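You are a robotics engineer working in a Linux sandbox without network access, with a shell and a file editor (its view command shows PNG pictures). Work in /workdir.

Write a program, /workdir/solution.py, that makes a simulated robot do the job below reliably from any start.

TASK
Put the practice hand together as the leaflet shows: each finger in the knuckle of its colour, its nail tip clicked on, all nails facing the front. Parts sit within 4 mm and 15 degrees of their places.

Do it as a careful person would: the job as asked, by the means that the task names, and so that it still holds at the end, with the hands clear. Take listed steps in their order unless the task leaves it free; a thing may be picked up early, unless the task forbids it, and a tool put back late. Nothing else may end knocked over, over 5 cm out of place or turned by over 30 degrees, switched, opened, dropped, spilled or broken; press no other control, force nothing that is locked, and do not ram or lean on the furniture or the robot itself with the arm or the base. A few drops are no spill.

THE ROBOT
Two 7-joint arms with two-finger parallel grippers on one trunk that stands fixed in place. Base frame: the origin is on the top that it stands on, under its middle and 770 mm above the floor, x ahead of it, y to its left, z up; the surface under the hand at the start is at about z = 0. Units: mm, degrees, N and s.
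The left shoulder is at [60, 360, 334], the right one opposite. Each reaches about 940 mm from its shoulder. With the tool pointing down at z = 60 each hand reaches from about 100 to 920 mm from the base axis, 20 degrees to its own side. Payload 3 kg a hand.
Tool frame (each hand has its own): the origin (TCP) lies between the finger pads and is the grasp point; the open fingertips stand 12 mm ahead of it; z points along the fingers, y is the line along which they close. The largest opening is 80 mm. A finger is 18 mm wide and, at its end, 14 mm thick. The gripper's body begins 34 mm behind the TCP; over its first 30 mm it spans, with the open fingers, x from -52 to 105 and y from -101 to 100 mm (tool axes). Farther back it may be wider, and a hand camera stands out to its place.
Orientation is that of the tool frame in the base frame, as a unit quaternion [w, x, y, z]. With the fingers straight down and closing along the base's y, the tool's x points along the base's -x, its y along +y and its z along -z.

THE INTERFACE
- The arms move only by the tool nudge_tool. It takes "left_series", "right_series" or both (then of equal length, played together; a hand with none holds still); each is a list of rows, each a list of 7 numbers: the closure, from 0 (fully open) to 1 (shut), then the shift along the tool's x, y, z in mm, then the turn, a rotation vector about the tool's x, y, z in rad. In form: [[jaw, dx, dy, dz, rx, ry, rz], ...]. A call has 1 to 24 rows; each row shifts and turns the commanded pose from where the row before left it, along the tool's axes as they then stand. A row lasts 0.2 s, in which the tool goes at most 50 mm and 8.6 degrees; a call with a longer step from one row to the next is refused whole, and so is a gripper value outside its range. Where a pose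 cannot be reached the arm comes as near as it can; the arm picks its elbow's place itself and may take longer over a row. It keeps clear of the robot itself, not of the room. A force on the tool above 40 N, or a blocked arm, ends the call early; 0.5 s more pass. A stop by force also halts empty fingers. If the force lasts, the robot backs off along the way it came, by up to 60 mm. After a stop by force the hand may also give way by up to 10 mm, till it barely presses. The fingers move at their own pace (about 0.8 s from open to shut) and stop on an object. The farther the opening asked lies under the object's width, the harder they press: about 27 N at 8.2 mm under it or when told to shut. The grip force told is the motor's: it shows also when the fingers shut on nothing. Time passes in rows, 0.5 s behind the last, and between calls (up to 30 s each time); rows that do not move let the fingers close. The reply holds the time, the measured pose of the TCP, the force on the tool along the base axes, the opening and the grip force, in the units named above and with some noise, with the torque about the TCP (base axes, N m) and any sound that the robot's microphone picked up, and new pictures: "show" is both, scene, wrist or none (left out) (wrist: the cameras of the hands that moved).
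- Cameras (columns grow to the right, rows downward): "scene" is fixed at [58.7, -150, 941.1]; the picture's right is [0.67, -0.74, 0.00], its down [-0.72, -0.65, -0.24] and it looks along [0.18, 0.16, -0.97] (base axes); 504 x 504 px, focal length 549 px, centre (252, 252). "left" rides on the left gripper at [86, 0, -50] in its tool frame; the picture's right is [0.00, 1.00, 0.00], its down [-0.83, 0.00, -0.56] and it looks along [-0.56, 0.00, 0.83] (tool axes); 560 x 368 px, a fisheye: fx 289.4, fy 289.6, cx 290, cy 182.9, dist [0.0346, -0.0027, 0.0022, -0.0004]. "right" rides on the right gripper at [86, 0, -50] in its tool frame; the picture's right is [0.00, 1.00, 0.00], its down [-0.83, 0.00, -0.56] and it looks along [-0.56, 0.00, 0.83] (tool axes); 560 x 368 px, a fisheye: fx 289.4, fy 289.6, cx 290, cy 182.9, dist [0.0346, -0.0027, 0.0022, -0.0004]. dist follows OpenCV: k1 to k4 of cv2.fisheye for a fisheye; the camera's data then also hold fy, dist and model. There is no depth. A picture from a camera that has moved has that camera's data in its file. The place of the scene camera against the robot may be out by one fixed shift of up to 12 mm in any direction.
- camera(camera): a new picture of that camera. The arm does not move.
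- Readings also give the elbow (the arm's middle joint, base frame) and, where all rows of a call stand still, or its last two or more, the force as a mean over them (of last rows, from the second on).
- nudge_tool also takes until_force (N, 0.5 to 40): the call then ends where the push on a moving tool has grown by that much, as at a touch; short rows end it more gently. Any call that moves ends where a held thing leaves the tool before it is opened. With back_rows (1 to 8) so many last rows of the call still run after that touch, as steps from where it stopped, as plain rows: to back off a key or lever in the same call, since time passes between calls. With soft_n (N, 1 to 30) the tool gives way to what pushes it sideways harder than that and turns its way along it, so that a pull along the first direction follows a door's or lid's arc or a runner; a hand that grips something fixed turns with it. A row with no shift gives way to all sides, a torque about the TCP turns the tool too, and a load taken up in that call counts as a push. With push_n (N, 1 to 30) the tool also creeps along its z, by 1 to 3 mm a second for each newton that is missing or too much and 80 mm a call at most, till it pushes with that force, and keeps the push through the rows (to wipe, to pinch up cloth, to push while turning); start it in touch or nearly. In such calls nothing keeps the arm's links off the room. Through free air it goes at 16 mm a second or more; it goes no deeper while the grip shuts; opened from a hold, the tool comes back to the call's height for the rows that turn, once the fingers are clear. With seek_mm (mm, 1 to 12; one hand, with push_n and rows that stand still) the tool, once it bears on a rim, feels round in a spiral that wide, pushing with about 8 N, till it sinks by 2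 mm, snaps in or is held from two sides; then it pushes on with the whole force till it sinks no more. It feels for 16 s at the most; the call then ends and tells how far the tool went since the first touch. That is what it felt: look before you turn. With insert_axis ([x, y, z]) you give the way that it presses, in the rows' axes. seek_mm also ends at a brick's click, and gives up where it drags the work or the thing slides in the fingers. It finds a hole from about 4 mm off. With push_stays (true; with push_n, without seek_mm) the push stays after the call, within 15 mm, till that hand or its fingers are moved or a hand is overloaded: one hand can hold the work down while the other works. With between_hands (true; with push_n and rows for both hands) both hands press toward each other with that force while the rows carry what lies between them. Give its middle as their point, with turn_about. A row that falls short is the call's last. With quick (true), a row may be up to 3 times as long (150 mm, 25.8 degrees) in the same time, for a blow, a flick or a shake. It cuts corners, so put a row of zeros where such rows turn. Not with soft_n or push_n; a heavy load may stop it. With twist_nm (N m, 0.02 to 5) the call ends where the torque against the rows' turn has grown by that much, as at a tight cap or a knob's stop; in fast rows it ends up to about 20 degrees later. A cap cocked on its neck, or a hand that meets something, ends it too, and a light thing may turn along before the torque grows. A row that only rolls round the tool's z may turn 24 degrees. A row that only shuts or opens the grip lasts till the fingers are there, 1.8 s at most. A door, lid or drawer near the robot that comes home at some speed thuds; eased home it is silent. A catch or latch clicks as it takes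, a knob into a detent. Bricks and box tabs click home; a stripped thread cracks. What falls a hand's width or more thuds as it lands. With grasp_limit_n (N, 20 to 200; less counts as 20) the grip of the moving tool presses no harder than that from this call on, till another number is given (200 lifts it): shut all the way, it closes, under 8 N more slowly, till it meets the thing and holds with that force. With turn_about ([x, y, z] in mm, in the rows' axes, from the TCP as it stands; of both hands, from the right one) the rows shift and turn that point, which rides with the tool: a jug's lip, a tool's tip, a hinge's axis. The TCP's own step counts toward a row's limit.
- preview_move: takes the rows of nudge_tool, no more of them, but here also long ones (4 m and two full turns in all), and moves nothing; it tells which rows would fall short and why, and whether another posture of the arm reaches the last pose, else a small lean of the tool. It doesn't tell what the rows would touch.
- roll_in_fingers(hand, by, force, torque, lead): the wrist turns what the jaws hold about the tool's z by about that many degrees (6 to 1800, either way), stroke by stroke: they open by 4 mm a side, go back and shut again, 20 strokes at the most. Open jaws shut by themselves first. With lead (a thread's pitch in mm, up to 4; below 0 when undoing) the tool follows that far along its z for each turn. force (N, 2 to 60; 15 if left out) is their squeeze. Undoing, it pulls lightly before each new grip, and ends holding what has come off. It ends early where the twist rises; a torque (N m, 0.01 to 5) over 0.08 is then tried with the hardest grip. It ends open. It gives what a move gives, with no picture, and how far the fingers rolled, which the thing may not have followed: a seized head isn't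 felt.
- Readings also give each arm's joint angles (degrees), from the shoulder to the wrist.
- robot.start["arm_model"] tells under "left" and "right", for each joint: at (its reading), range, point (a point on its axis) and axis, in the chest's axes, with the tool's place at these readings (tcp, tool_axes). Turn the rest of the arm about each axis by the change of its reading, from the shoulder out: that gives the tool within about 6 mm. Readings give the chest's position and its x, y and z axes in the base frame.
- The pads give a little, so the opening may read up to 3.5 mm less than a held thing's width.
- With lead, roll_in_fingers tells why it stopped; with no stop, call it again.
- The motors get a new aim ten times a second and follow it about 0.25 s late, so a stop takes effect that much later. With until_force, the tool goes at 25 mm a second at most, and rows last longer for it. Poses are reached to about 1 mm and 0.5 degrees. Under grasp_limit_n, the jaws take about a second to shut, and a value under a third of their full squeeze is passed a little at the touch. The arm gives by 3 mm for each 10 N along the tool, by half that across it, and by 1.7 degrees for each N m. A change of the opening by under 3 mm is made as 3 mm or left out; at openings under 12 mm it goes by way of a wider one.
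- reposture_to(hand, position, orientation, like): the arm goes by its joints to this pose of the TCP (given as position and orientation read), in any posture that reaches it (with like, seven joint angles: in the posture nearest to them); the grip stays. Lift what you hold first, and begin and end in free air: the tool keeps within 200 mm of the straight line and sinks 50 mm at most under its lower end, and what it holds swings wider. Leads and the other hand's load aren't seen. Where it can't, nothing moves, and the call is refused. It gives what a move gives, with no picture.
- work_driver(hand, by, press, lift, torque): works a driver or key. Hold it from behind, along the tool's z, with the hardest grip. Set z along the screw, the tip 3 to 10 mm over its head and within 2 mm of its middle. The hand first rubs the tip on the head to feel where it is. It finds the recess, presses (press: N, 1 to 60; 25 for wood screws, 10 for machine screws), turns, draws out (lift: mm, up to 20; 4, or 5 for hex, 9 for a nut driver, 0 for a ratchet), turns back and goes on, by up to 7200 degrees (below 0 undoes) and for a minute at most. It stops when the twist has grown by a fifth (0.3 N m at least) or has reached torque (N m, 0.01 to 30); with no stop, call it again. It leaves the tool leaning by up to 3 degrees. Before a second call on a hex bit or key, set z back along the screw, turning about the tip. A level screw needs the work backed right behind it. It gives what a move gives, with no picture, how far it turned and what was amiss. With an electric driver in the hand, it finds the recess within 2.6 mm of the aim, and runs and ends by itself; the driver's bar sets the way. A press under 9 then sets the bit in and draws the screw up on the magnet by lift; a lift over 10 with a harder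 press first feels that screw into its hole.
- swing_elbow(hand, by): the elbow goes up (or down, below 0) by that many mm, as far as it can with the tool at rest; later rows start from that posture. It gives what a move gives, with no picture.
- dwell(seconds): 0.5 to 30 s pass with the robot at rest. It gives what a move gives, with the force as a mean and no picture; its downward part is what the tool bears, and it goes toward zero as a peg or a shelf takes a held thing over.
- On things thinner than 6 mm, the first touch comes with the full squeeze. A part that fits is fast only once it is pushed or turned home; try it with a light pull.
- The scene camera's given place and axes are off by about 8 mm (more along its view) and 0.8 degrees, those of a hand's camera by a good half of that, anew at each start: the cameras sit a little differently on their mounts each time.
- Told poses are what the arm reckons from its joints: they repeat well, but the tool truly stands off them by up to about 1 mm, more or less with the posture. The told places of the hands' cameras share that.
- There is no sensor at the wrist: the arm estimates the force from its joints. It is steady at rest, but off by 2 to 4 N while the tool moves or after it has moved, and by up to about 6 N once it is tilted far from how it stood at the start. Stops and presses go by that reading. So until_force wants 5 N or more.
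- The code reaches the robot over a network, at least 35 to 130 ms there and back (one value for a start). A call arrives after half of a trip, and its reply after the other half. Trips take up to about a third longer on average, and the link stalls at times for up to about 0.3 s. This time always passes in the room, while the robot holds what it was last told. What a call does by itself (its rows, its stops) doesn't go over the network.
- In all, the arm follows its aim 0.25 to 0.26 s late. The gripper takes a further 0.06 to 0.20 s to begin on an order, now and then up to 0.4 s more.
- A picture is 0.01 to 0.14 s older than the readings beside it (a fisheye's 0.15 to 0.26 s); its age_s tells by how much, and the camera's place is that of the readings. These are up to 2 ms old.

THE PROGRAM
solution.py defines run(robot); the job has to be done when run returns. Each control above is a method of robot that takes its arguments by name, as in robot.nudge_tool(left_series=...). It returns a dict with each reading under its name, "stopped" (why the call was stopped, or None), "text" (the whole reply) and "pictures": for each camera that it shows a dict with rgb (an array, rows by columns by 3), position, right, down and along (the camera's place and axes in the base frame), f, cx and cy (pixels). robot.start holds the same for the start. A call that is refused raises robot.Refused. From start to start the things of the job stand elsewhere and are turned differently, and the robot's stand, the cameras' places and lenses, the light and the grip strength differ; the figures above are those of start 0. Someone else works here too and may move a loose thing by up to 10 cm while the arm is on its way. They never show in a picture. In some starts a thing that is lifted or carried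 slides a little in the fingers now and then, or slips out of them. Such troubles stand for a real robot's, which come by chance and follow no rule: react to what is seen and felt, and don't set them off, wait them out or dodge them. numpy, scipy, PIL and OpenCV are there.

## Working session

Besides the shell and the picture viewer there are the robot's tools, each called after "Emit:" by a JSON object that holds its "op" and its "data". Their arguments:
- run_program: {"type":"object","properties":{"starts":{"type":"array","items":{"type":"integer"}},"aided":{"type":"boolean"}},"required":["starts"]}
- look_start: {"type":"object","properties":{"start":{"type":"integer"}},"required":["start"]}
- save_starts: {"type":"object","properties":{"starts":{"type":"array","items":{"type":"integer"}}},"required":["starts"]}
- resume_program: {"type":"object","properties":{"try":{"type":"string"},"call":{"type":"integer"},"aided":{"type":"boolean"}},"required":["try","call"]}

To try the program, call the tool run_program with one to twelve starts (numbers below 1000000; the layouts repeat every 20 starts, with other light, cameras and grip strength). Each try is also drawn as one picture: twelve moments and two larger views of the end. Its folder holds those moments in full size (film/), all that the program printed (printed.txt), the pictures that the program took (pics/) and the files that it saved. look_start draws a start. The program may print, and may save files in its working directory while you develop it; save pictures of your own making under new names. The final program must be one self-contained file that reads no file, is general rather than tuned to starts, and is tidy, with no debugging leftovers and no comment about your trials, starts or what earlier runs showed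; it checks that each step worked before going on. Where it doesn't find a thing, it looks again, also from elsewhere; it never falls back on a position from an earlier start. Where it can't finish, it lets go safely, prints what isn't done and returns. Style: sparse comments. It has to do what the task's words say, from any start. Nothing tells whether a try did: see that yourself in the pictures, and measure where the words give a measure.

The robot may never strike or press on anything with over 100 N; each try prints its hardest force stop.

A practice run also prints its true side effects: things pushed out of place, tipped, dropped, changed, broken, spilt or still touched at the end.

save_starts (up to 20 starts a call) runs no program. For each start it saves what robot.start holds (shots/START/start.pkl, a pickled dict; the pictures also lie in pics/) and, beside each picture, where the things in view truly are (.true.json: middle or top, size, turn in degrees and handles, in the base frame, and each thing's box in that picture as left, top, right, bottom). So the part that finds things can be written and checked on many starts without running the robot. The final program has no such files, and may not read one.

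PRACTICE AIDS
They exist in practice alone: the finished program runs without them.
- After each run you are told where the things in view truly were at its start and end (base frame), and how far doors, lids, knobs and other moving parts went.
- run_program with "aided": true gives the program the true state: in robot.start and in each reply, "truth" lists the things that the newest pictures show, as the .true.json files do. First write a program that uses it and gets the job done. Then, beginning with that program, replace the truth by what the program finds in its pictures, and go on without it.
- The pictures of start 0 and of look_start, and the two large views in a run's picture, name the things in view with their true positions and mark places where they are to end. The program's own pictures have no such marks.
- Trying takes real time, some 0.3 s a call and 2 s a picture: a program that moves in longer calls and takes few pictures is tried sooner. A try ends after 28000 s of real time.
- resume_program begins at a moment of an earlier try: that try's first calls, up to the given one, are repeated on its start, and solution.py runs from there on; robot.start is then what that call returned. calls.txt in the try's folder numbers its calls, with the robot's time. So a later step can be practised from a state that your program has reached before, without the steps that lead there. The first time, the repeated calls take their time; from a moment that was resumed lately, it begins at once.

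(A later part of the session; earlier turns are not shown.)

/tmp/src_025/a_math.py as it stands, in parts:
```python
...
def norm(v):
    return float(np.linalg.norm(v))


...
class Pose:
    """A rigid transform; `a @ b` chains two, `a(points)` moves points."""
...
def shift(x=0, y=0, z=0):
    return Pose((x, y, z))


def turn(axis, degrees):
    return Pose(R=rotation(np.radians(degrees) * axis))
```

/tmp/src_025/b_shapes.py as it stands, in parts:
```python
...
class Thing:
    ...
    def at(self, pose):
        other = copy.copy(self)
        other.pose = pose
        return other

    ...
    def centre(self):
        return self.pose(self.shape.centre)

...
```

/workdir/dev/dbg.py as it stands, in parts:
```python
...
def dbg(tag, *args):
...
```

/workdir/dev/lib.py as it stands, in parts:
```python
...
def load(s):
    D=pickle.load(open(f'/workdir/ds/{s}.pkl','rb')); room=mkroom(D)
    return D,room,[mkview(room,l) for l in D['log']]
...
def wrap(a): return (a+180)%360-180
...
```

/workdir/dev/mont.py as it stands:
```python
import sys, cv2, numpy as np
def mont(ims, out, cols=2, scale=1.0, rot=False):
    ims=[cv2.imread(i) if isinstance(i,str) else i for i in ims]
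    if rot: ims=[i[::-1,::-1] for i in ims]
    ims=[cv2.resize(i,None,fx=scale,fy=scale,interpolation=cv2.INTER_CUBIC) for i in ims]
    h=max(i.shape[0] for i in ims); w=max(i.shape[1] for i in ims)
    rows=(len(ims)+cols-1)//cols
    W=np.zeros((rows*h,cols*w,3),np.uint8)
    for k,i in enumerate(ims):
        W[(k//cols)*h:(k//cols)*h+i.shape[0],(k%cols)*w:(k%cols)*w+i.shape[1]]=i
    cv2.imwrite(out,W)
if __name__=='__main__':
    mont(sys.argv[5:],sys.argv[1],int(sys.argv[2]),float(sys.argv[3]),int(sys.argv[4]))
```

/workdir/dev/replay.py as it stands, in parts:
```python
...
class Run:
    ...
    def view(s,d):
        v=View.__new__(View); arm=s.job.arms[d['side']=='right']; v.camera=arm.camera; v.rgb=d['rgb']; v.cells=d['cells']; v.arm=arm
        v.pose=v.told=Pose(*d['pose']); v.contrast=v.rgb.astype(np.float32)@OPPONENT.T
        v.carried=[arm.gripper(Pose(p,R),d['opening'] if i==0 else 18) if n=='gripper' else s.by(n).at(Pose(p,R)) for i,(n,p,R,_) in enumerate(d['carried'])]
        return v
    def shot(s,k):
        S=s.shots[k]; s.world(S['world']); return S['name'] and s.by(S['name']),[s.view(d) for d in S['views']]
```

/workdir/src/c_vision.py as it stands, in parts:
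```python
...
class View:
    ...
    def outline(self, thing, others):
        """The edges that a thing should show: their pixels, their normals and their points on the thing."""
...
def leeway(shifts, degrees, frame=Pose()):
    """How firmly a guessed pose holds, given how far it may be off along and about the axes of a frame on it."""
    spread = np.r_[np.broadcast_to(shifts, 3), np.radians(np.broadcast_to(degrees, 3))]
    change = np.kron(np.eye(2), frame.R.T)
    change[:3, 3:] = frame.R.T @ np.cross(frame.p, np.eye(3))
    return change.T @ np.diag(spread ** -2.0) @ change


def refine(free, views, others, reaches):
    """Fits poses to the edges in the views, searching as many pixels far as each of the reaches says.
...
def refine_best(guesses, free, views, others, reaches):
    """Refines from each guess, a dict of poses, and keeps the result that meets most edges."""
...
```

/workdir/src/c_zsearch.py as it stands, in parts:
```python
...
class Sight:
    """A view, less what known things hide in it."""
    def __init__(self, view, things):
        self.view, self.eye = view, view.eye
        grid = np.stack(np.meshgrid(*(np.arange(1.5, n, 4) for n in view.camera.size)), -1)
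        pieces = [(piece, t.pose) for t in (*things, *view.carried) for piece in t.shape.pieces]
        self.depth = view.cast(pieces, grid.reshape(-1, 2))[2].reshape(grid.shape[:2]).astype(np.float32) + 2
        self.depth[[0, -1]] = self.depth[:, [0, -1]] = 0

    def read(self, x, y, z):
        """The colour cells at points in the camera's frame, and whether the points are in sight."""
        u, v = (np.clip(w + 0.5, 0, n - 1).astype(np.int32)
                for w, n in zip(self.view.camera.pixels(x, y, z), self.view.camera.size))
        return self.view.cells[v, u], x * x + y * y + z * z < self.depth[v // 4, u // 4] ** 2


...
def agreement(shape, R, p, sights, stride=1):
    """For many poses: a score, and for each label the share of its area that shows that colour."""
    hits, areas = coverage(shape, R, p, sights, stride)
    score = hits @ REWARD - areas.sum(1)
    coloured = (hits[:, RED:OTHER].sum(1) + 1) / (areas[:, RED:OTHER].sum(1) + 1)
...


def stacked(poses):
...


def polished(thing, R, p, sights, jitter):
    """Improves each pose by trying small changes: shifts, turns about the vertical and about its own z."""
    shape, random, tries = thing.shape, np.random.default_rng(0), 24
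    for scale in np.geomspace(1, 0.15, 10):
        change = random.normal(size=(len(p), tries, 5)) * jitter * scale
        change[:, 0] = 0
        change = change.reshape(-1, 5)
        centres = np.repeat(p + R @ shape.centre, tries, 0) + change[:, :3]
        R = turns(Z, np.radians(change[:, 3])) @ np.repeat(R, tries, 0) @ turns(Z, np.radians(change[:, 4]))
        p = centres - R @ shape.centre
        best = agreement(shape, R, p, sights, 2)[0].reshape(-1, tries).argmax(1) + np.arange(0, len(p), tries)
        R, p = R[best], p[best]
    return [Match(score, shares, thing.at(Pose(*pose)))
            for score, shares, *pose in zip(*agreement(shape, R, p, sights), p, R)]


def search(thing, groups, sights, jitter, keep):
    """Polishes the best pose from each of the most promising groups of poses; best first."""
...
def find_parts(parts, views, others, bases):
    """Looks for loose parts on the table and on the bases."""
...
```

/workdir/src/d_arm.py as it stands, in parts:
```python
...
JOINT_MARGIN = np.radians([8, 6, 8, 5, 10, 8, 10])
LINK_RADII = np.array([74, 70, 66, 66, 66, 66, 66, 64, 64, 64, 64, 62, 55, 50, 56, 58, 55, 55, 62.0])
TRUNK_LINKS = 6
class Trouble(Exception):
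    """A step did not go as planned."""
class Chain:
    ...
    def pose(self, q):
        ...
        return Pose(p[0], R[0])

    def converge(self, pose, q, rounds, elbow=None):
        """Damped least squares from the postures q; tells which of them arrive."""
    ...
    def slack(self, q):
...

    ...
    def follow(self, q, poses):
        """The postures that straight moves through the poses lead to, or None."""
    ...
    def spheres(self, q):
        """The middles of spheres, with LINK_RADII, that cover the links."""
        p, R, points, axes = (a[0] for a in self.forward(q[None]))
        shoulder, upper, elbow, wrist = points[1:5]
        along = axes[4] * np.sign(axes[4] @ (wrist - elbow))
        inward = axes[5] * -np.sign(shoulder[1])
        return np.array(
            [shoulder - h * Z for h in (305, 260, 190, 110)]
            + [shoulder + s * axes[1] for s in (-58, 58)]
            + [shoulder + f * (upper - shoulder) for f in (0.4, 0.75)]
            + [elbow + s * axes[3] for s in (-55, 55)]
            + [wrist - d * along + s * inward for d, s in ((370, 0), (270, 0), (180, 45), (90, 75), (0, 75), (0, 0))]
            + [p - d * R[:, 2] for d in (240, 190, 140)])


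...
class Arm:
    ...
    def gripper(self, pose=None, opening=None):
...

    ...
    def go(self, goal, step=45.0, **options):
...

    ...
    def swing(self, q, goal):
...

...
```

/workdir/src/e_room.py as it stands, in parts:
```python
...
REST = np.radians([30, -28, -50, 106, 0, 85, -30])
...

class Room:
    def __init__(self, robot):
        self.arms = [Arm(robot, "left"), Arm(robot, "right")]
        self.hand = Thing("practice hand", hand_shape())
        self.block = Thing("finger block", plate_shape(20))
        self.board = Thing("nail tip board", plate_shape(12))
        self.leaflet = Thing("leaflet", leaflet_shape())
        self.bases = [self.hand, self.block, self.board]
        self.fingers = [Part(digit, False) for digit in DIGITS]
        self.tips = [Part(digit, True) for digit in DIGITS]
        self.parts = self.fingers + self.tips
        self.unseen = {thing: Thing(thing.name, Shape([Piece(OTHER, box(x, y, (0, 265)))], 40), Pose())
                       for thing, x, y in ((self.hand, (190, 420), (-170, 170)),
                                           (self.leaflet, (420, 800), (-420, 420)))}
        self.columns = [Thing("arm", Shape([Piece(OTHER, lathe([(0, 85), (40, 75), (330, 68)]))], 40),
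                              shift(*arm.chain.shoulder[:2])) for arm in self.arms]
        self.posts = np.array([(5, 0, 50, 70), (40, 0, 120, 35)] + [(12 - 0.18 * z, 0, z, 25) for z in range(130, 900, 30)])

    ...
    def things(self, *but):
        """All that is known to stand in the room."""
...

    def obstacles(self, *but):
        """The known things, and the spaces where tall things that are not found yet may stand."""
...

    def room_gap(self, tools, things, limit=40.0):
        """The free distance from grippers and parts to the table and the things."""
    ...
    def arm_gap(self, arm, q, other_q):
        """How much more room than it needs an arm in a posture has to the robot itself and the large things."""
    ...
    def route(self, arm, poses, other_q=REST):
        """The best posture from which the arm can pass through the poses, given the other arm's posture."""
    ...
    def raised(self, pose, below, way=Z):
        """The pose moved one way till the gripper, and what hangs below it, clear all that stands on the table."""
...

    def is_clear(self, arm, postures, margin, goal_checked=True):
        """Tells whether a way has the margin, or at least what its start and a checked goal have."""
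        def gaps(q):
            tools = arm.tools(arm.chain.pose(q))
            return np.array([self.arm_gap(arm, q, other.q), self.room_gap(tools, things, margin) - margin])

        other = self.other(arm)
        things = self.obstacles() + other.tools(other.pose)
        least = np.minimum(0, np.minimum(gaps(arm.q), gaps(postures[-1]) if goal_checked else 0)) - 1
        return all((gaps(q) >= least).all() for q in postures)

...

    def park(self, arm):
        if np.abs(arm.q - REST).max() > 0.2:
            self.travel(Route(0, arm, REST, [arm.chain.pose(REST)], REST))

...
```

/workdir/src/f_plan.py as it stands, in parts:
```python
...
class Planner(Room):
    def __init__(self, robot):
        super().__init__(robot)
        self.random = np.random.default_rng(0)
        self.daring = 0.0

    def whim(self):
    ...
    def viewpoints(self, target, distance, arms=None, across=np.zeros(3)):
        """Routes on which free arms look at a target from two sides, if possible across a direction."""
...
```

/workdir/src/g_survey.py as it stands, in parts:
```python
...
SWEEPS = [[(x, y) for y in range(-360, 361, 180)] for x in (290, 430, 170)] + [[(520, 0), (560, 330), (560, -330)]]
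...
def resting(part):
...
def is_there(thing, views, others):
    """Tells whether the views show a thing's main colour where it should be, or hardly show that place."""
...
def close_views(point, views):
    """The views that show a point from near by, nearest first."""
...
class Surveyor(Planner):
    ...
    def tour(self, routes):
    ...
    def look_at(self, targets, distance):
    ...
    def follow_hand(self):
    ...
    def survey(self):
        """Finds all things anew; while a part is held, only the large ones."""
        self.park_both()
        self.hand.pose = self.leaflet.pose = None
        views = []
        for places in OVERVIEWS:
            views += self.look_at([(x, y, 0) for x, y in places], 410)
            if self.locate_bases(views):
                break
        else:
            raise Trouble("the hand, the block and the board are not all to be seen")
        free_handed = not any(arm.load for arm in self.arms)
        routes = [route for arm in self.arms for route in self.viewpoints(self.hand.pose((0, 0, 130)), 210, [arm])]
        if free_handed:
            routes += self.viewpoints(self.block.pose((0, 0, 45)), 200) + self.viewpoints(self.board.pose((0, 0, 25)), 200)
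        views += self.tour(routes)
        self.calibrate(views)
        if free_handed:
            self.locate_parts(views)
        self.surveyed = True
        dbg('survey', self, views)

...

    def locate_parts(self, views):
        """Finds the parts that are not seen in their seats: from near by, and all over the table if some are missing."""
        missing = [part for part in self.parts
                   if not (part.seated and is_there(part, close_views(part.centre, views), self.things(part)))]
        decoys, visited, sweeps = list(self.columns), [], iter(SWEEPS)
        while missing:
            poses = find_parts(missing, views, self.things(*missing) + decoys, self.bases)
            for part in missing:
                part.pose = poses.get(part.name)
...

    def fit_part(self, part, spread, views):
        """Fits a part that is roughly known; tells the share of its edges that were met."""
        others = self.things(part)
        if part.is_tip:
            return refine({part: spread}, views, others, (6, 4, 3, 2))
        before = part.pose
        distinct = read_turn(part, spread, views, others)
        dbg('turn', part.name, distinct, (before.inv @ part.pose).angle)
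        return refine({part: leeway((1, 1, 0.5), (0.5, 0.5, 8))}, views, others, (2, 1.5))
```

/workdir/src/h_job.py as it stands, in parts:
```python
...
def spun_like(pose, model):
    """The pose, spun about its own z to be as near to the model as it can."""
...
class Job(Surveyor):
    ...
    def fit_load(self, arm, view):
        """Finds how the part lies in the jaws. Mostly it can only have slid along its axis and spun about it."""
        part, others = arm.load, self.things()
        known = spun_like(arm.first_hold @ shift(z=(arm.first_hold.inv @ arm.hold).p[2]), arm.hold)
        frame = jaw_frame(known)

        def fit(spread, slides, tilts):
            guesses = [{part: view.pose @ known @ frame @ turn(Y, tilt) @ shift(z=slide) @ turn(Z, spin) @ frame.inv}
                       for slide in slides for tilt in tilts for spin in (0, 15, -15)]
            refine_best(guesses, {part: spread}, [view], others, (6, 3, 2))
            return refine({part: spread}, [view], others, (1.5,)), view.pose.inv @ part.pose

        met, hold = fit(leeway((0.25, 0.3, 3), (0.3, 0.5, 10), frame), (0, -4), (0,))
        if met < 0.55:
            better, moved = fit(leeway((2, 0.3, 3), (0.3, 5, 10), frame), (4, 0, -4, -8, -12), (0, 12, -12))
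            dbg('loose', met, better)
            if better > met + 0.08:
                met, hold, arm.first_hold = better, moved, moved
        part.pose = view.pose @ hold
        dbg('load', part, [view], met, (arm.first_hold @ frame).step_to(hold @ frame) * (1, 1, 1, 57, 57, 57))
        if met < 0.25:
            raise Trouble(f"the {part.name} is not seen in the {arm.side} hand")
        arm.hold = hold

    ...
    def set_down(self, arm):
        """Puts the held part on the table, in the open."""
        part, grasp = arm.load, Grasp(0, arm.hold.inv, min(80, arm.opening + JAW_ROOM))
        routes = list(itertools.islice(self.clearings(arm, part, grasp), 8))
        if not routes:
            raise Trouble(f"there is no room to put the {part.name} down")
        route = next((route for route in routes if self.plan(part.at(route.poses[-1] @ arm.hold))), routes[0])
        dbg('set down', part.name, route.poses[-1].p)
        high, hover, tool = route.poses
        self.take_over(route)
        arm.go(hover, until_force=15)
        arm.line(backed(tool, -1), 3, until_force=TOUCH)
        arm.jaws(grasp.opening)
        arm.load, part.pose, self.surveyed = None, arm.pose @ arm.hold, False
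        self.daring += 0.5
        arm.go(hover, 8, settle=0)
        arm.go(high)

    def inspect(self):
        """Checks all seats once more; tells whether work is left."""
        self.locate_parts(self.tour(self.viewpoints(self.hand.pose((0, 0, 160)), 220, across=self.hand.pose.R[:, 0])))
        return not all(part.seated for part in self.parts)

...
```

```bash
cd /workdir/dev && cat > t66.py <<'E'
from t65 import *
import re
r=Run('026_start25'); j=r.job
for side,yaw,az,z,R,base,way,text,q in pickle.load(open('/workdir/runs/027_start25/res.pkl','rb')):
    m=re.search(r'row (\d): ([^;]*); short by ([\d.]+) mm and ([\d.]+)',text)
    if not m: print(side,yaw,az,z,text[:100]); continue
    arm=j.arms[side=='right']; rad=90+float(m[3]); pose=Pose(base+rad*way+z*Z,R)
    g=arm.gripper(pose,32); P=pose(g.shape.probes)-base; d=np.linalg.norm(P[:,:2],axis=1)
    print(side[0],yaw,az,z,'row',m[1],m[2][-14:],'r%.0f'%rad,m[4],'near %.0f at z%.0f'%(d.min(),P[d.argmin(),2]),'low %.0f'%(d[P[:,2]<150].min()))
E
python3 t66.py
```

```text
r 0 -30 12 row 2 e robot's body r213 0.0 near 101 at z86 low 101
r 0 -30 50 row 2 e robot's body r213 0.0 near 101 at z124 low 101
r 0 -30 90 row 2 e robot's body r207 0.0 near 95 at z164 low 107
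r 0 -30 130 row 2  the other arm r175 0.0 near 63 at z204 low 166
r 90 -60 12 row 2 e robot's body r209 0.0 near 106 at z88 low 106
r 90 -60 50 row 2 e robot's body r209 0.0 near 106 at z126 low 106
r 90 -60 90 row 2 e robot's body r207 0.0 near 104 at z166 low 106
r 90 -60 130 row 2  the other arm r170 0.0 near 67 at z206 low 128
r 90 -30 12 row 2 e robot's body r208 0.0 near 105 at z88 low 105
r 90 -30 50 row 2 e robot's body r208 0.0 near 105 at z126 low 105
r 90 -30 90 row 2 e robot's body r205 0.0 near 102 at z166 low 104
r 90 -30 130 row 2  the other arm r170 0.0 near 67 at z206 low 128
r 180 -60 12 row 2 e robot's body r157 0.0 near 104 at z62 low 104
r 180 -60 50 row 2 e robot's body r157 0.0 near 104 at z100 low 104
r 180 -60 90 row 2 e robot's body r157 0.0 near 104 at z140 low 104
r 180 -60 130 row 2  the other arm r127 0.0 near 74 at z180 low 119
r 180 -30 12 row 2 e robot's body r157 0.0 near 104 at z62 low 104
r 180 -30 50 row 2 e robot's body r157 0.0 near 104 at z100 low 104
r 180 -30 90 row 2 e robot's body r157 0.0 near 104 at z140 low 104
r 180 -30 130 row 2  the other arm r121 0.0 near 68 at z180 low 113
r 270 -60 12 row 2 e robot's body r206 0.0 near 103 at z102 low 103
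r 270 -60 50 row 2 e robot's body r206 0.0 near 103 at z140 low 103
r 270 -60 90 row 2 e robot's body r206 0.0 near 103 at z180 low 105
r 270 -60 130 row 2  the other arm r170 0.0 near 67 at z220 low 128
r 270 -30 12 row 2 e robot's body r205 0.0 near 102 at z102 low 102
r 270 -30 50 row 2 e robot's body r205 0.0 near 102 at z140 low 102
r 270 -30 90 row 2 e robot's body r205 0.0 near 102 at z180 low 104
r 270 -30 130 row 2  the other arm r170 0.0 near 67 at z220 low 128
l 0 -30 12 row 2 e robot's body r213 0.0 near 101 at z86 low 101
l 0 -30 50 row 2 e robot's body r213 0.0 near 101 at z124 low 101
l 0 -30 90 row 2 e robot's body r207 0.0 near 95 at z164 low 107
l 0 -30 130 row 2  the other arm r175 0.0 near 63 at z204 low 166
l 90 -60 12 row 2 e robot's body r208 0.0 near 105 at z102 low 105
l 90 -60 50 row 2 e robot's body r208 0.0 near 105 at z140 low 105
l 90 -60 90 row 2 e robot's body r206 0.0 near 103 at z180 low 105
l 90 -60 130 row 2  the other arm r170 0.0 near 67 at z220 low 128
l 90 -30 12 row 2 e robot's body r208 0.0 near 105 at z102 low 105
l 90 -30 50 row 2 e robot's body r208 0.0 near 105 at z140 low 105
l 90 -30 90 row 2 e robot's body r205 0.0 near 102 at z180 low 104
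l 90 -30 130 row 2  the other arm r169 0.0 near 66 at z220 low 127
l 180 -60 12 row 2 e robot's body r157 0.0 near 104 at z62 low 104
l 180 -60 50 row 2 e robot's body r157 0.0 near 104 at z100 low 104
l 180 -60 90 row 2 e robot's body r157 0.0 near 104 at z140 low 104
l 180 -60 130 row 2  the other arm r131 0.0 near 78 at z180 low 123
l 180 -30 12 row 2 e robot's body r156 0.0 near 103 at z62 low 103
l 180 -30 50 row 2 e robot's body r156 0.0 near 103 at z100 low 103
l 180 -30 90 row 2  the other arm r156 0.0 near 103 at z140 low 103
l 180 -30 130 row 2  the other arm r121 0.0 near 68 at z180 low 113
l 270 -60 12 row 2 e robot's body r206 0.0 near 103 at z88 low 103
l 270 -60 50 row 2 e robot's body r206 0.0 near 103 at z126 low 103
l 270 -60 90 row 2 e robot's body r206 0.0 near 103 at z166 low 105
l 270 -60 130 row 2  the other arm r169 0.0 near 66 at z206 low 127
l 270 -30 12 row 2 e robot's body r204 0.0 near 101 at z88 low 101
l 270 -30 50 row 2 e robot's body r204 0.0 near 101 at z126 low 101
l 270 -30 90 row 2 e robot's body r204 0.0 near 101 at z166 low 103
l 270 -30 130 row 2  the other arm r169 0.0 near 66 at z206 low 127
```

```bash
cd /workdir && awk '/fetch little nail tip/{f=1} f' runs/026_start26/log.txt | grep -v step | head -42 | cut -c1-170; ls runs/026_start26 | sed -n '95,112p' | tr '\n' ' '
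```

```text
c433 t668 r565 fetch little nail tip left 0.72 False
c440 t679 r571 shares little nail tip 327.73 377.70 0.90
c443 t690 r577 fit#99 little nail tip 0.75 [ 0.34  0.3   0.19  1.15 -0.43 -0.48]
c447 t696 r579 grip -0.90 [ 0.14 -0.09  0.11] [ 3.  -0.1  0.9]
c451 t700 r583 load#100 little nail tip 0.76 [-0.2  -0.11  0.8   0.08 -0.26 -2.03]
c451 t700 r584 handover little nail tip 1.63 [400.12   6.5  273.21] [400.   -17.32 287.32]
c461 t714 r599 fit#101 little nail tip 0.31 [ 0.58  0.39 -2.12 -0.02  0.27 -2.83]
c465 t721 r603 grip -0.90 [ 0.   -0.13 -0.38] [ 1.5 -2.9  0.3]
c469 t724 r607 loose 0.41 0.47
c469 t724 r607 load#102 little nail tip 0.41 [ 0.    0.19  1.82 -0.04 -0.02 -7.99]
c478 t741 r621 loose 0.44 0.46
c478 t741 r621 load#103 little nail tip 0.44 [  0.03   0.36   1.84  -0.14  -0.04 -32.84]
c478 t741 r621 base#104 practice hand 0.78 [-0.16  0.33 -0.   -0.    0.   -0.11]
c478 t741 r621 base#105 little finger 0.77 [ 0.3  -0.05 -0.01  0.35  0.56 -0.27]
c478 t741 r621 shares practice hand 6757.85 8736.35 0.78
c481 t747 r628 loose 0.45 0.44
c481 t747 r628 load#106 little nail tip 0.45 [  0.12   0.28   1.85  -0.05   0.1  -32.69]
c481 t747 r629 base#107 practice hand 0.73 [-0.08  0.23 -0.    0.    0.   -0.11]
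c481 t747 r629 base#108 little finger 0.72 [ 0.19 -0.05  0.01  0.25  0.2  -0.56]
c481 t747 r629 shares practice hand 12760.63 16590.39 0.77
c484 t751 r636 loose 0.51 0.50
c484 t751 r636 load#109 little nail tip 0.51 [  0.09   0.2    1.67  -0.03   0.06 -36.55]
c484 t751 r636 base#110 practice hand 0.71 [-0.02  0.   -0.    0.    0.   -0.06]
c484 t751 r636 base#111 little finger 0.72 [ 0.18 -0.01  0.04  0.18  0.03 -1.3 ]
c484 t751 r636 shares practice hand 18765.97 24444.37 0.77
c490 t759 r651 loose 0.46 0.55
c490 t759 r651 load#112 little nail tip 0.55 [0. 0. 0. 0. 0. 0.]
c490 t759 r651 down 7.98 [ 0.69 -0.35  6.49 -0.01 -0.03 -0.13] [ 1.9 -3.6 -0.3] False
c493 t762 r659 loose 0.48 0.51
c493 t762 r659 load#113 little nail tip 0.48 [-0.   -0.05  0.14 -0.04  0.01  0.39]
c493 t762 r659 base#114 practice hand 0.71 [ 0.09  0.22 -0.    0.   -0.   -0.01]
c493 t762 r660 base#115 little finger 0.73 [ 0.47 -0.52 -0.06  0.38 -0.15 -0.17]
c493 t762 r660 shares practice hand 6083.34 7506.67 0.81
c499 t769 r673 loose 0.47 0.46
c499 t769 r673 load#116 little nail tip 0.47 [-0.02  0.04 -0.05  0.03  0.06  0.9 ]
c499 t769 r673 down 8.53 [-0.31  0.06  8.73 -0.06 -0.08 -0.1 ] [ 2.5 -0.6  0.8] False
c502 t773 r680 loose 0.52 0.52
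c502 t773 r680 load#117 little nail tip 0.52 [-0.03  0.05 -0.03 -0.06  0.04  1.77]
c502 t773 r680 base#118 practice hand 0.70 [-0.3 -0.  -0.   0.  -0.   0.1]
c502 t773 r680 base#119 little finger 0.72 [ 0.68 -0.56 -0.03  0.47  0.18 -1.07]
c502 t773 r680 shares practice hand 6203.18 7791.72 0.80
c508 t780 r694 loose 0.55 0.52
s088_load.jpg s089_load.jpg s090_base.jpg s091_base.jpg s092_load.jpg s093_base.jpg s094_base.jpg s095_load.jpg s096_base.jpg s097_base.jpg s098_seated.jpg s099_fit.jpg s100_load.jpg s101_fit.jpg s102_load.jpg s103_load.jpg s104_base.jpg s105_base.jpg 
```

```bash
cd /workdir/runs/026_start26 && python3 ../../dev/mont.py /workdir/v/a.png 3 1 0 s099_fit.jpg s100_load.jpg s101_fit.jpg s102_load.jpg s103_load.jpg s109_load.jpg; awk '/set down little/{f=1} f' log.txt | grep -v "step\|shares\|base#" | tail -22 | cut -c1-150
```

```text
     leaflet [600.  -86.7 132.5] z1.00 yaw-108 
     middle finger [271.3  -3.1 157.4] z1.00 yaw-175 
     ring finger [244.   -5.4 151.2] z0.99 yaw-175 
     index finger [298.9  -0.7 148.2] z0.99 yaw-175 
     little finger [219.   -7.5 133.9] z0.97 yaw-175 
     thumb finger [329.    1.8  98.9] z0.84 yaw-175 
     middle nail tip [271.2  -2.7 207.9] z1.00 yaw-175 
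     ring nail tip [239.   -5.5 198.5] z0.99 yaw-175 
     index nail tip [305.1   0.1 193.3] z0.99 yaw-175 
     little nail tip [440.7 151.1  19.7] z1.00 yaw52 
     thumb nail tip [347.7   3.7 127.8] z0.84 yaw-175
c748 t1149 r1162 fetch little nail tip right 1.53 True
c755 t1166 r1173 fit#182 little nail tip 0.64 [-1.3  -0.09 -0.36  0.17  0.08 -0.78]
c759 t1172 r1176 grip 0.00 [ 0.08  0.33 -0.23] [2.8 0.5 0.6]
c763 t1176 r1180 load#183 little nail tip 0.76 [-0.   -0.02  0.36  0.12  0.14 -0.68]
c768 t1186 r1190 load#184 little nail tip 0.73 [ 0.03 -0.15  0.57  0.09 -0.01 -1.11]
c771 t1191 r1197 load#187 little nail tip 0.72 [-0.01 -0.06  0.66  0.12  0.08 -0.43]
c774 t1194 r1202 load#190 little nail tip 0.70 [-0.01  0.08  0.6   0.2   0.22  0.81]
c778 t1200 r1213   !nudge_tool ['heard: snap']
c778 t1200 r1213 down -0.97 [ 0.16 -0.31 -0.97  0.06  0.26  0.14] [-0.2 -1.7 12.3] True
c783 t1205 r1219 seated#193 little nail tip
c798 t1234 r1236 end
```

View /workdir/v/a.png

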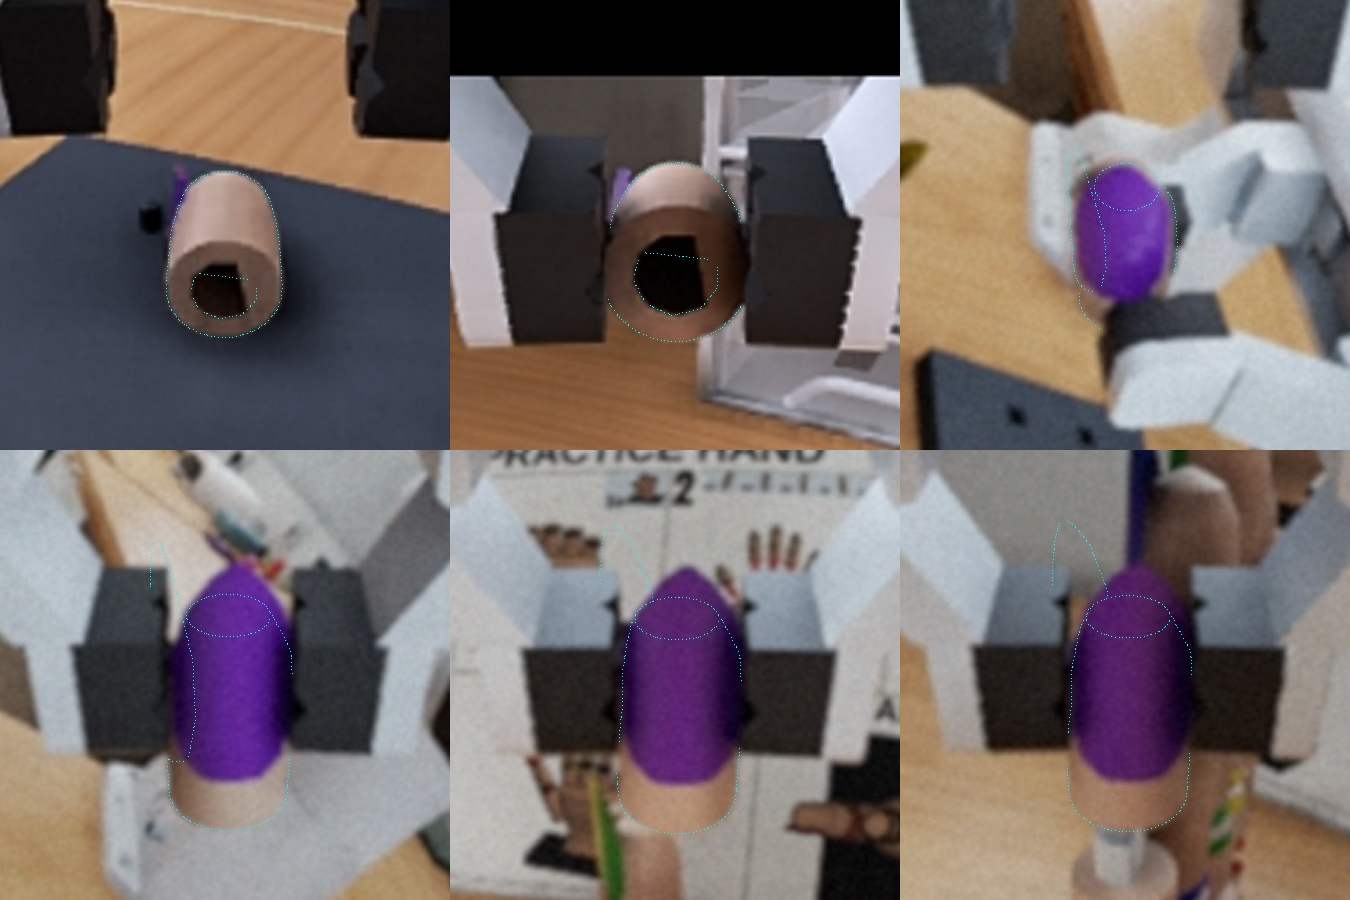

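```bash
cd /workdir/dev && cat > t67.py <<'E'
from replay import *
for n in sys.argv[1:]:
    r=Run(n); j=r.job; out={}
    for k,S in enumerate(r.shots):
        if S['tag'] in('fit','load') and 'tip' in S['name']:
            p,views=r.shot(k); items=[(p,views)]
        elif S['tag']=='survey' and k==0:
            _,views=r.shot(k); items=[(p,close_views(p.centre,views)[:3]) for p in j.tips if p.pose and not p.seated]
        else: continue
        for p,vs in items:
            A=np.arange(-180,180,10); sights=[Sight(v,j.things(p)) for v in vs]
            sc=agreement(p.shape,*stacked([p.pose@turn(Z,a) for a in A]),sights)[0]
            b=sc.argmax(); far=np.abs(wrap(A-A[b]))>45
            out.setdefault(p.name.split()[0]+('' if p.name in out else ''),[]).append('%s%d:%d(%.2f)'%(S['tag'][0],k,A[b],(sc[b]-sc[far].max())/abs(sc[b])))
    for name,l in out.items(): print(n[4:],name,' '.join(l[:9]),flush=True)
E
(python3 t67.py 026_start21 026_start22 026_start23 > /tmp/a0.txt 2>&1 & python3 t67.py 026_start24 026_start26 026_start35 > /tmp/a1.txt 2>&1; wait; cat /tmp/a0.txt /tmp/a1.txt | sed 's/start//; s/(0\./(./g')
```

```text
21 middle s0:0(.44) f51:0(.62) l52:0(.71) l53:-10(.60) l56:-10(.59) l59:-10(.57)
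21 ring s0:10(.43) f63:0(.56) l64:0(.51) l65:0(.56) l68:0(.54) l71:0(.51)
21 index s0:0(.53) f75:0(.54) l76:0(.73) l77:0(.92) l80:-10(.94) l83:0(.86)
21 little s0:-10(.48) f87:0(.69) l88:0(.65) l89:0(.63) l92:0(.63) l95:0(.61)
21 thumb s0:-10(.42) f99:-10(.54) l100:-10(.64) l101:-50(.26) l104:-50(.78) l107:-50(.85)
22 middle s0:0(.47) f48:-20(.46) l49:-10(.67) l50:-10(.75) l53:-10(.78) l56:-30(.44)
22 ring s0:10(.48) f60:0(.49) l61:-10(.70) l62:-10(.69) l65:-10(.68) l68:-10(.68)
22 index s0:10(.72) f72:-10(.77) l73:-10(.83) l74:-10(.84) l77:-10(.83) l80:-10(.84)
22 little s0:-10(.48) f84:0(.67) l85:-10(.67) l86:-10(.73) l89:-10(.77) l92:-10(.78)
22 thumb s0:0(.29) f96:0(.34) l97:-10(.36) f98:-10(.51) l99:-30(1.50) l100:-10(.88) l103:-10(.94) l106:0(.72)
23 middle s0:0(.46) f52:10(.67) l53:10(.69) l54:10(.76) l57:10(.75) l60:10(.72)
23 ring s0:10(.30) f100:10(.18) l101:-130(.08) f102:0(.61) l103:10(.72) l104:10(.88) l107:10(.80) l110:0(.77)
23 index s0:0(.55) f64:-10(.64) l65:-20(.74) l66:-10(.63) l69:-10(.65) l72:-10(.62)
23 little s0:-10(.44) f76:-10(.61) l77:0(.47) l78:0(.51) l81:0(.58) l84:0(.53)
23 thumb s0:0(.33) f88:0(.41) l89:0(.34) l90:0(.26) l93:0(.42) l96:0(.37)
24 middle s0:0(.28) f101:10(.18) l102:-30(.13) f103:10(.81) l104:10(.67) l105:0(.72) l108:0(.70) l111:0(.69)
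24 ring s0:0(.54) f53:0(.45) l54:-10(.55) l55:0(.59) l58:0(.63) l61:0(.63)
24 index s0:0(.46) f65:0(.48) l66:-10(.69) l67:0(.68) l70:-10(.57) l73:-10(.58)
24 little s0:-10(.44) f77:0(.67) l78:0(.67) l79:0(.67) l82:0(.63) l85:0(.63)
24 thumb s0:-20(.26) f89:-10(.56) l90:-10(.67) l91:-10(.62) l94:-70(.40) l97:-70(.47)
26 middle s0:10(.29) f85:10(.33) l86:-30(.18) f87:0(.43) l88:-10(1.23) l89:-10(.50) l92:-10(.53) l95:-10(.52)
26 ring s0:10(.43) f49:-10(.49) l50:-10(.54) l51:0(.43) l54:0(.47) l57:0(.48)
26 index s0:0(.52) f61:-10(.64) l62:-10(.69) l63:0(.61) l66:0(.65) l69:0(.65)
26 little s0:70(.23) f99:60(.16) l100:0(.11) f101:70(.95) l102:80(.68) l103:110(.81) l106:110(.83) l109:110(.76) l112:110(.74)
26 thumb s0:-10(.36) f73:-10(.55) l74:10(.53) l75:0(.43) l78:-10(.79) l81:-10(.77)
35 middle s0:0(.41) f50:-10(.62) l51:-10(.71) l52:-10(.69) l55:-10(.67) l58:-10(.65)
35 ring s0:0(.32) f92:0(.24) f94:10(1.45) l95:-30(.08) f96:0(.45) l97:0(.50) l98:-10(.65) l101:-10(.64) l104:-10(.65)
35 index s0:0(.56) f62:-10(.71) l63:-10(.76) l64:-10(.95) l67:-10(.95) l70:-10(.97)
35 little s0:0(.48) f74:0(.20) l75:-60(.17) f110:-10(.21) f112:0(.12) l113:130(.08) f114:10(.61) l115:0(.51) l116:0(.58)
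35 thumb s0:10(.17) f78:-60(.03) l79:-30(.07) f80:-10(.58) l81:-20(.70) l82:-10(.72) l85:-10(.82) l88:-10(.71)
```

```bash
cd /workdir/dev && cat > t68.py <<'E'
from replay import *
for n in sys.argv[1:]:
    r=Run(n); j=r.job
    for k,S in enumerate(r.shots):
        if S['tag']=='fit' and 'tip' in S['name'] or S['tag']=='load' and 'tip' in S['name'] and r.shots[k-1]['tag']=='fit':
            p,views=r.shot(k); items=[(p,views)]
        elif S['tag']=='survey' and k==0:
            _,views=r.shot(k); items=[(p,close_views(p.centre,views)[:3]) for p in j.tips if p.pose and not p.seated]
        else: continue
        for p,vs in items:
            p0=p.pose; res=[]
            spread=leeway(2,(1.5,1.5,15)) if p0.p[2]>100 else resting(p)
            for a in range(0,360,40):
                p.pose=p0@turn(Z,a)
                if p0.p[2]<100: spread=resting(p)
                met=refine({p:spread},vs,j.things(p),(6,4,3,2)); R=p0.R.T@p.pose.R
                cnt=sum(len(o.pixels) for o in (v.outline(p,j.things(p)) for v in vs) if o)
                res.append((met,np.degrees(np.arctan2(R[1,0],R[0,0])),cnt))
            p.pose=p0
            b=max(res); alt=max([x for x in res if abs(wrap(x[1]-b[1]))>20]+[(0,0,0)])
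            if abs(b[1])>8 or b[0]-alt[0]<.06: print(n[9:],S['tag'],k,p.name[:6],'lying' if not p.standing else '', 'best %.2f %.0f n%d'%b,'alt %.2f %.0f n%d'%alt,'own %.2f %.0f n%d'%res[0],flush=True)
E
(python3 t68.py 026_start21 026_start22 026_start23 026_start28 > /tmp/a0.txt 2>&1 & python3 t68.py 026_start24 026_start26 026_start35 026_start25 > /tmp/a1.txt 2>&1; wait; cat /tmp/a0.txt /tmp/a1.txt)
```

```text
21 survey 0 little  best 0.83 -0 n290 alt 0.78 -32 n303 own 0.83 -0 n290
21 survey 0 thumb   best 0.73 0 n332 alt 0.68 38 n306 own 0.73 0 n332
22 load 97 thumb  lying best 0.69 2 n317 alt 0.63 35 n332 own 0.69 2 n317
23 survey 0 little  best 0.83 1 n299 alt 0.79 33 n299 own 0.83 1 n299
23 fit 100 ring n lying best 0.82 -0 n352 alt 0.79 -78 n304 own 0.82 -0 n352
28 survey 0 ring n lying best 0.79 -1 n317 alt 0.78 -51 n271 own 0.79 -1 n317
24 survey 0 little  best 0.80 1 n295 alt 0.76 -30 n302 own 0.80 1 n295
24 survey 0 thumb   best 0.76 0 n368 alt 0.70 82 n373 own 0.76 0 n368
26 survey 0 little lying best 0.81 72 n298 alt 0.60 131 n324 own 0.60 -6 n280
26 survey 0 thumb   best 0.74 -0 n340 alt 0.70 -72 n333 own 0.74 -0 n340
26 load 74 thumb   best 0.71 10 n281 alt 0.69 41 n257 own 0.71 10 n281
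26 fit 85 middle lying best 0.86 0 n357 alt 0.83 -75 n312 own 0.86 0 n357
26 fit 99 little lying best 0.83 72 n334 alt 0.78 1 n292 own 0.78 1 n292
26 load 100 little lying best 0.86 77 n221 alt 0.76 40 n215 own 0.73 -4 n202
26 fit 101 little  best 0.62 75 n411 alt 0.44 -81 n396 own 0.38 -11 n355
26 load 102 little  best 0.82 82 n249 alt 0.52 179 n242 own 0.36 -9 n257
26 fit 182 little  best 0.65 -0 n355 alt 0.60 -83 n372 own 0.65 -0 n355
35 survey 0 thumb  lying best 0.82 0 n593 alt 0.77 -44 n499 own 0.82 0 n593
25 survey 0 thumb   best 0.76 -1 n392 alt 0.70 31 n388 own 0.76 -1 n392
```

```bash
cd /workdir && awk '/fetch little nail tip/{f=1} f' runs/026_start35/log.txt | grep -v "step\|shares\|base#\|load#\|turn \|bases\|either\|calib\|finger \[\|leaflet\|board \[\|block \[\|hand \[\|middle nail tip \[\|index nail tip \[" | cut -c1-130
```

```text
c347 t509 r432 fetch little nail tip left 0.47 False
c356 t528 r444 fit#74 little nail tip 0.91 [-0.16  0.43 -0.27  0.04  0.18 -1.95]
c360 t534 r446 grip -1.30 [ 0.06 -0.04 -0.38] [2.3 0.9 0.6]
c364 t538 r451 handover little nail tip 3.11 [399.99   6.41 273.09] [400.   -17.32 287.32]
c367 t545 r456   !reposture_to stopped (left hand): the held thing left the tool; the commanded pose is now the measured one ['hea
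c416 t628 r518 parts 3 3 2
c416 t628 r520 parts 3 3 0
c416 t628 r520 confirm ring nail tip 0.70 [ 288. -122.   10.]
c416 t628 r520 confirm little nail tip 0.84 [249.  84.   8.]
c416 t628 r520 confirm thumb nail tip 0.90 [ 242. -198.   23.]
c416 t628 r520 survey#77 
     ring nail tip [ 288.2 -122.4   10.1] z-0.00 yaw83 
     little nail tip [248.6  84.4   7.8] z-0.00 yaw156 
     thumb nail tip [ 241.5 -198.1   22.8] z-0.01 yaw-121
c416 t628 r522 fetch thumb nail tip left 1.01 False
c427 t658 r536 fit#78 thumb nail tip 0.87 [-0.42 -0.28 -0.04  0.28 -0.86 -0.39]
c431 t664 r539 grip -1.90 [0.1  0.15 0.9 ] [ 0.2 -2.  -0.1]
c435 t668 r544 handover thumb nail tip 2.56 [399.93   7.72 270.87] [400.   -17.32 287.32]
c446 t680 r556 fit#80 thumb nail tip 0.79 [-0.91  0.69 -0.43 -2.08  0.58 -2.98]
c450 t686 r560 grip -0.50 [0.4  0.23 0.17] [ 2.1 -2.5  0.5]
c473 t717 r594   !nudge_tool ['heard: snap']
c473 t717 r594 down -0.04 [ 0.23  0.35 -0.05  0.2  -0.49 -0.12] [2.4 9.3 9. ] True
c478 t721 r599 seated#91 thumb nail tip
c479 t723 r600 fetch ring nail tip left 1.96 False
c491 t748 r610 fit#92 ring nail tip 0.72 [ 0.67  0.21 -0.18 -0.08  0.06 -1.85]
c495 t754 r614 grip 9.50 [-0.33  0.1   1.51] [ 1.1 -1.6  3.6]
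c497 t757 r618 set down ring nail tip [443.48 145.63  18.89]
c551 t859 r689 parts 2 2 1
c565 t883 r704 parts 2 2 0
c565 t883 r704 confirm ring nail tip 0.79 [448. 158.  10.]
c565 t883 r704 confirm little nail tip 0.39 [245.  78.  17.]
c565 t883 r704 survey#93 
     ring nail tip [448.4 157.8   9.6] z0.00 yaw-137 
     little nail tip [244.6  77.9  17. ] z1.00 yaw60 
     thumb nail tip [281.9  60.8 127.3] z0.84 yaw-101
c565 t883 r706 fetch ring nail tip right 1.12 False
c572 t901 r716 fit#94 ring nail tip 0.79 [ 0.09 -0.82 -0.22 -1.06  0.36 -2.76]
c576 t907 r719 grip -1.00 [-0.03  0.11 -0.13] [ 0.5  1.  -0.3]
c580 t911 r724 handover ring nail tip 2.29 [400.15  -5.97 332.91] [400.    17.32 347.32]
c590 t924 r736 fit#96 ring nail tip 0.80 [-0.    0.01  0.42 -2.59 -0.55 -0.26]
c594 t930 r741 grip -0.30 [0.63 0.35 0.1 ] [-0.7  1.5 -0.2]
c614 t956 r773   !nudge_tool ['heard: snap']
c614 t956 r773 down 0.18 [ 1.39 -0.13  0.16 -0.15  0.21  0.12] [ 1.4  0.9 10.9] True
c619 t960 r779 seated#107 ring nail tip
c673 t1049 r835 parts 1 1 1
c673 t1049 r836 parts 1 1 0
c673 t1049 r836 confirm little nail tip 0.84 [249.  85.   8.]
c673 t1049 r836 survey#109 
     ring nail tip [260.8 -45.5 197.7] z0.99 yaw-101 
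     little nail tip [248.7  84.8   8.2] z-0.01 yaw156 
     thumb nail tip [282.2  61.3 126.9] z0.84 yaw-101
c673 t1049 r837 fetch little nail tip right 1.77 False
c680 t1068 r845 fit#110 little nail tip 0.78 [ 0.34  0.38 -0.09 -0.12 -0.1  -5.2 ]
c684 t1074 r848 grip -0.20 [ 0.03  0.07 -0.07] [ 2.5  1.9 -0.6]
c686 t1078 r852 set down little nail tip [438.49 148.88  16.52]
c740 t1185 r919 parts 1 1 1
c750 t1202 r929 parts 1 1 0
c750 t1202 r929 confirm little nail tip 0.81 [439. 150.   7.]
c750 t1202 r929 survey#111 
     ring nail tip [260.2 -45.3 198.5] z0.99 yaw-101 
     little nail tip [439.3 150.2   7.4] z-0.01 yaw139 
     thumb nail tip [281.7  61.6 127.9] z0.84 yaw-101
c750 t1202 r931 fetch little nail tip right 1.50 False
c757 t1220 r943 fit#112 little nail tip 0.80 [0.16 0.03 0.96 0.16 0.6  3.24]
c761 t1226 r952 grip -1.30 [ 0.43 -0.07 -0.43] [ 1.6 -0.4 -0.5]
c765 t1230 r958 handover little nail tip 3.01 [400.26  -6.27 272.57] [400.    17.32 287.32]
c776 t1246 r971 fit#114 little nail tip 0.67 [-0.79 -0.43 -1.46  1.16  0.11 -1.72]
c780 t1252 r975 grip -0.20 [ 0.08 -0.43 -0.4 ] [1.4 0.  0. ]
c802 t1282 r1013   !nudge_tool ['heard: snap']
c802 t1282 r1013 down -0.51 [-0.07  0.79 -0.52 -0.35 -0.03 -0.17] [ 0.7 -3.7  8.9] True
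c807 t1286 r1018 seated#125 little nail tip
c824 t1313 r1033 end
```

```bash
cd /workdir && python3 - <<'E'
def sub(p,a,b,n=1):
    s=open(p).read(); assert s.count(a)>=1,(p,a); open(p,'w').write(s.replace(a,b))
def between(p,a,b,new):
    s=open(p).read(); i=s.index(a); k=s.index(b,i); open(p,'w').write(s[:i]+new+s[k:])
sub('src/d_arm.py','LINK_RADII = np.array([74, 70, 66, 66,','LINK_RADII = np.array([98, 98, 98, 66,')
sub('src/d_arm.py','for h in (305, 260, 190, 110)]','for h in (294, 244, 199, 110)]')

between('src/e_room.py','    def is_clear(','    def park(self','''    def checker(self, arm, margin, *ends):
        """A test whether postures keep the margin, or as much of it as the arm has now and at the ends."""
        def gaps(q):
            tools = arm.tools(arm.chain.pose(q))
            return np.array([self.arm_gap(arm, q, other.q), self.room_gap(tools, things, margin) - margin])

        other = self.other(arm)
        things = self.obstacles() + other.tools(other.pose)
        least = np.min([(0, 0), *map(gaps, (arm.q, *ends))], axis=0) - 1
        return lambda postures: all((gaps(q) >= least).all() for q in postures)

    def travel(self, route):
        """Brings the arm to the first pose of a route, in the route's posture."""
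        arm, goal = route.arm, route.poses[0]
        path = arm.chain.follow(arm.q, between(arm.aim, goal, 20, 5))
        if path and np.abs(path[-1] - route.q).max() < 0.15 and self.checker(arm, 28, path[-1])(path):
            return arm.go(goal)
        self.rise(arm)
        way = self.joint_path(arm, route.q)
        for q in [q for a, b in zip(way, way[1:]) for q in joint_steps(a, b, 0.7)][:-1]:
            arm.swing(q, arm.chain.pose(q))
        arm.swing(route.q, goal)

    def rise(self, arm):
        """Lifts the tool over all that stands on the table, as far as the arm has room."""
        is_clear = self.checker(arm, 10)
        for pose in between(arm.aim, self.raised(arm.aim, arm.overhang), 30)[::-1]:
            path = arm.chain.follow(arm.q, between(arm.aim, pose))
            if norm(pose.p - arm.aim.p) > 5 and path and is_clear(path):
                return arm.go(pose, settle=0)

    def joint_path(self, arm, goal):
        """Postures from the present one to the goal. Ways grow from both ends till two of them can be joined."""
        def moved(q, offset):
            pose = arm.chain.pose(q)
            return arm.chain.converge(Pose(pose.p + offset, pose.R), q[None], 12)[0][0]

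        is_clear = self.checker(arm, 20, goal)
        if is_clear(joint_steps(arm.q, goal, 0.05)):
            return [arm.q, goal]
        trees = [[arm.q]], [[goal]]
        for attempt in range(400):
            mine, theirs = trees[attempt % 2], trees[1 - attempt % 2]
            way = mine[self.random.integers(len(mine))]
            offset = 70 * Z + min(5 * attempt, 80) * self.random.normal(size=3)
            q = REST if attempt % 12 > 9 else moved(way[-1], offset)
            if arm.chain.slack(q) > 0 and is_clear(joint_steps(way[-1], q, 0.05)):
                mine.append(way + [q])
                for rest in [theirs[0], theirs[-1]][:len(theirs)]:
                    if is_clear(joint_steps(q, rest[-1], 0.05)):
                        return (way + [q] + rest[::-1])[::-1 if attempt % 2 else 1]
        raise Trouble(f"the {arm.side} arm finds no clear way")

''')
sub('src/e_room.py','''

class Room:''','''

def joint_steps(a, b, size):
    return np.linspace(a, b, 2 + int(np.abs((b - a) * (1, 1, 1, 1, 0.6, 0.6, 0.4)).max() / size))[1:]


class Room:''')
sub('src/e_room.py','''        self.posts =''','''        self.random = np.random.default_rng(0)
        self.posts =''')
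sub('src/f_plan.py','''    def __init__(self, robot):
        super().__init__(robot)
        self.random = np.random.default_rng(0)
        self.daring = 0.0
''','''    daring = 0.0
''')

sub('src/c_zsearch.py','''def polished(''','''def nail_spin(tip, views, others):
    """The spin about its axis that would fit a tip best to the colours in the views."""
    poses = [tip.pose @ turn(Z, spin) for spin in range(0, 360, 12)]
    return 12 * agreement(tip.shape, *stacked(poses), [Sight(view, others) for view in views])[0].argmax()


def polished(''')

between('src/g_survey.py','    def locate_parts(','    def fit_part(','''    def locate_parts(self, parts, views):
        """Finds the parts that are not seen in their seats: from near by, and all over the table if some are missing."""
        missing = [part for part in parts
                   if not (part.seated and is_there(part, close_views(part.centre, views), self.things(part)))]
        decoys, visited, sweeps = list(self.columns), [], iter(SWEEPS)
        while missing:
            poses = find_parts(missing, views, self.things(*missing) + decoys, self.bases)
            for part in missing:
                part.pose = poses.get(part.name)
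            found = {part: self.fit_resting(part, views) for part in missing if part.pose}
            targets = [part.centre for part, met in found.items()
                       if (met < 0.55 or len(close_views(part.centre, views)) < 2)
                       and all(norm(part.centre - other) > 30 for other in visited)]
            dbg('parts', len(found), len(missing), len(targets))
            if targets:
                visited += targets
                views += self.look_at(targets, 190)
            elif found:
                for part, met in found.items():
                    if met < 0.35:
                        decoys.append(part.at(poses[part.name]))
                    else:
                        part.seated = False
                        missing.remove(part)
            elif places := next(sweeps, None):
                views += self.look_at([(x, y, 0) for x, y in places], 270)
            else:
                break
        for part in missing:
            if not part.seated:
                part.pose = self.hand.pose @ part.seat @ shift(z=7 * part.is_tip)
                if self.fit_resting(part, views) < 0.55:
                    part.pose = None
        self.follow_hand()

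    def fit_resting(self, part, views):
        met = self.fit_part(part, resting(part), close_views(part.centre, views)[:3])
        dbg('confirm', part.name, met, part.centre.round())
        return met

''')
sub('src/g_survey.py','''            return refine({part: spread}, views, others, (6, 4, 3, 2))
''','''            refine({part: spread}, views, others, (6, 4))
            guesses = [{part: part.pose @ turn(Z, spin)} for spin in {0, nail_spin(part, views, others)}]
            return refine_best(guesses, {part: spread}, views, others, (4, 3, 2))
''')
sub('src/g_survey.py','            self.locate_parts(views)','            self.locate_parts(self.parts, views)')
sub('src/h_job.py','''        self.locate_parts(self.tour(self.viewpoints(self.hand.pose((0, 0, 160)), 220, across=self.hand.pose.R[:, 0])))
''','''        routes = self.viewpoints(self.hand.pose((0, 0, 160)), 220, across=self.hand.pose.R[:, 0])
        self.locate_parts(self.parts, self.tour(routes))
''')
sub('src/h_job.py','''        arm.load, part.pose, self.surveyed = None, arm.pose @ arm.hold, False
        self.daring += 0.5
        arm.go(hover, 8, settle=0)
        arm.go(high)
''','''        arm.load, part.pose = None, arm.pose @ arm.hold
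        self.daring += 0.5
        arm.go(hover, 8, settle=0)
        arm.go(high)
        self.locate_parts([part], self.look_at([part.centre], 190))
''')
between('src/h_job.py','        def fit(spread, slides, tilts):','            dbg(\'loose\'','''        def fit(spread, slides, tilts, spins):
            guesses = [{part: view.pose @ known @ frame @ turn(Y, tilt) @ shift(z=slide) @ turn(Z, spin) @ frame.inv}
                       for slide in slides for tilt in tilts for spin in spins]
            refine_best(guesses, {part: spread}, [view], others, (6, 3, 2))
            return refine({part: spread}, [view], others, (1.5,)), view.pose.inv @ part.pose

        spins = {0, 15, -15}
        met, hold = fit(leeway((0.25, 0.3, 3), (0.3, 0.5, 10), frame), (0, -4), (0,), spins)
        if met < 0.55:
            if part.is_tip:
                spins.add(nail_spin(part.at(view.pose @ spun_like(hold, known)), [view], others))
            better, moved = fit(leeway((2, 0.3, 3), (0.3, 5, 10), frame), (4, 0, -4, -8, -12), (0, 12, -12), spins)
''')
E
grep -n "view.carried\|\.carried" src/*.py
```

```text
src/c_vision.py:90:        self.carried = arm.tools(self.pose)
src/c_vision.py:120:        for other in [*others, *(t for t in self.carried if t.name != thing.name)]:
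src/c_zsearch.py:17:        pieces = [(piece, t.pose) for t in (*things, *view.carried) for piece in t.shape.pieces]
src/h_job.py:146:            view.carried.append(giver.gripper())
```

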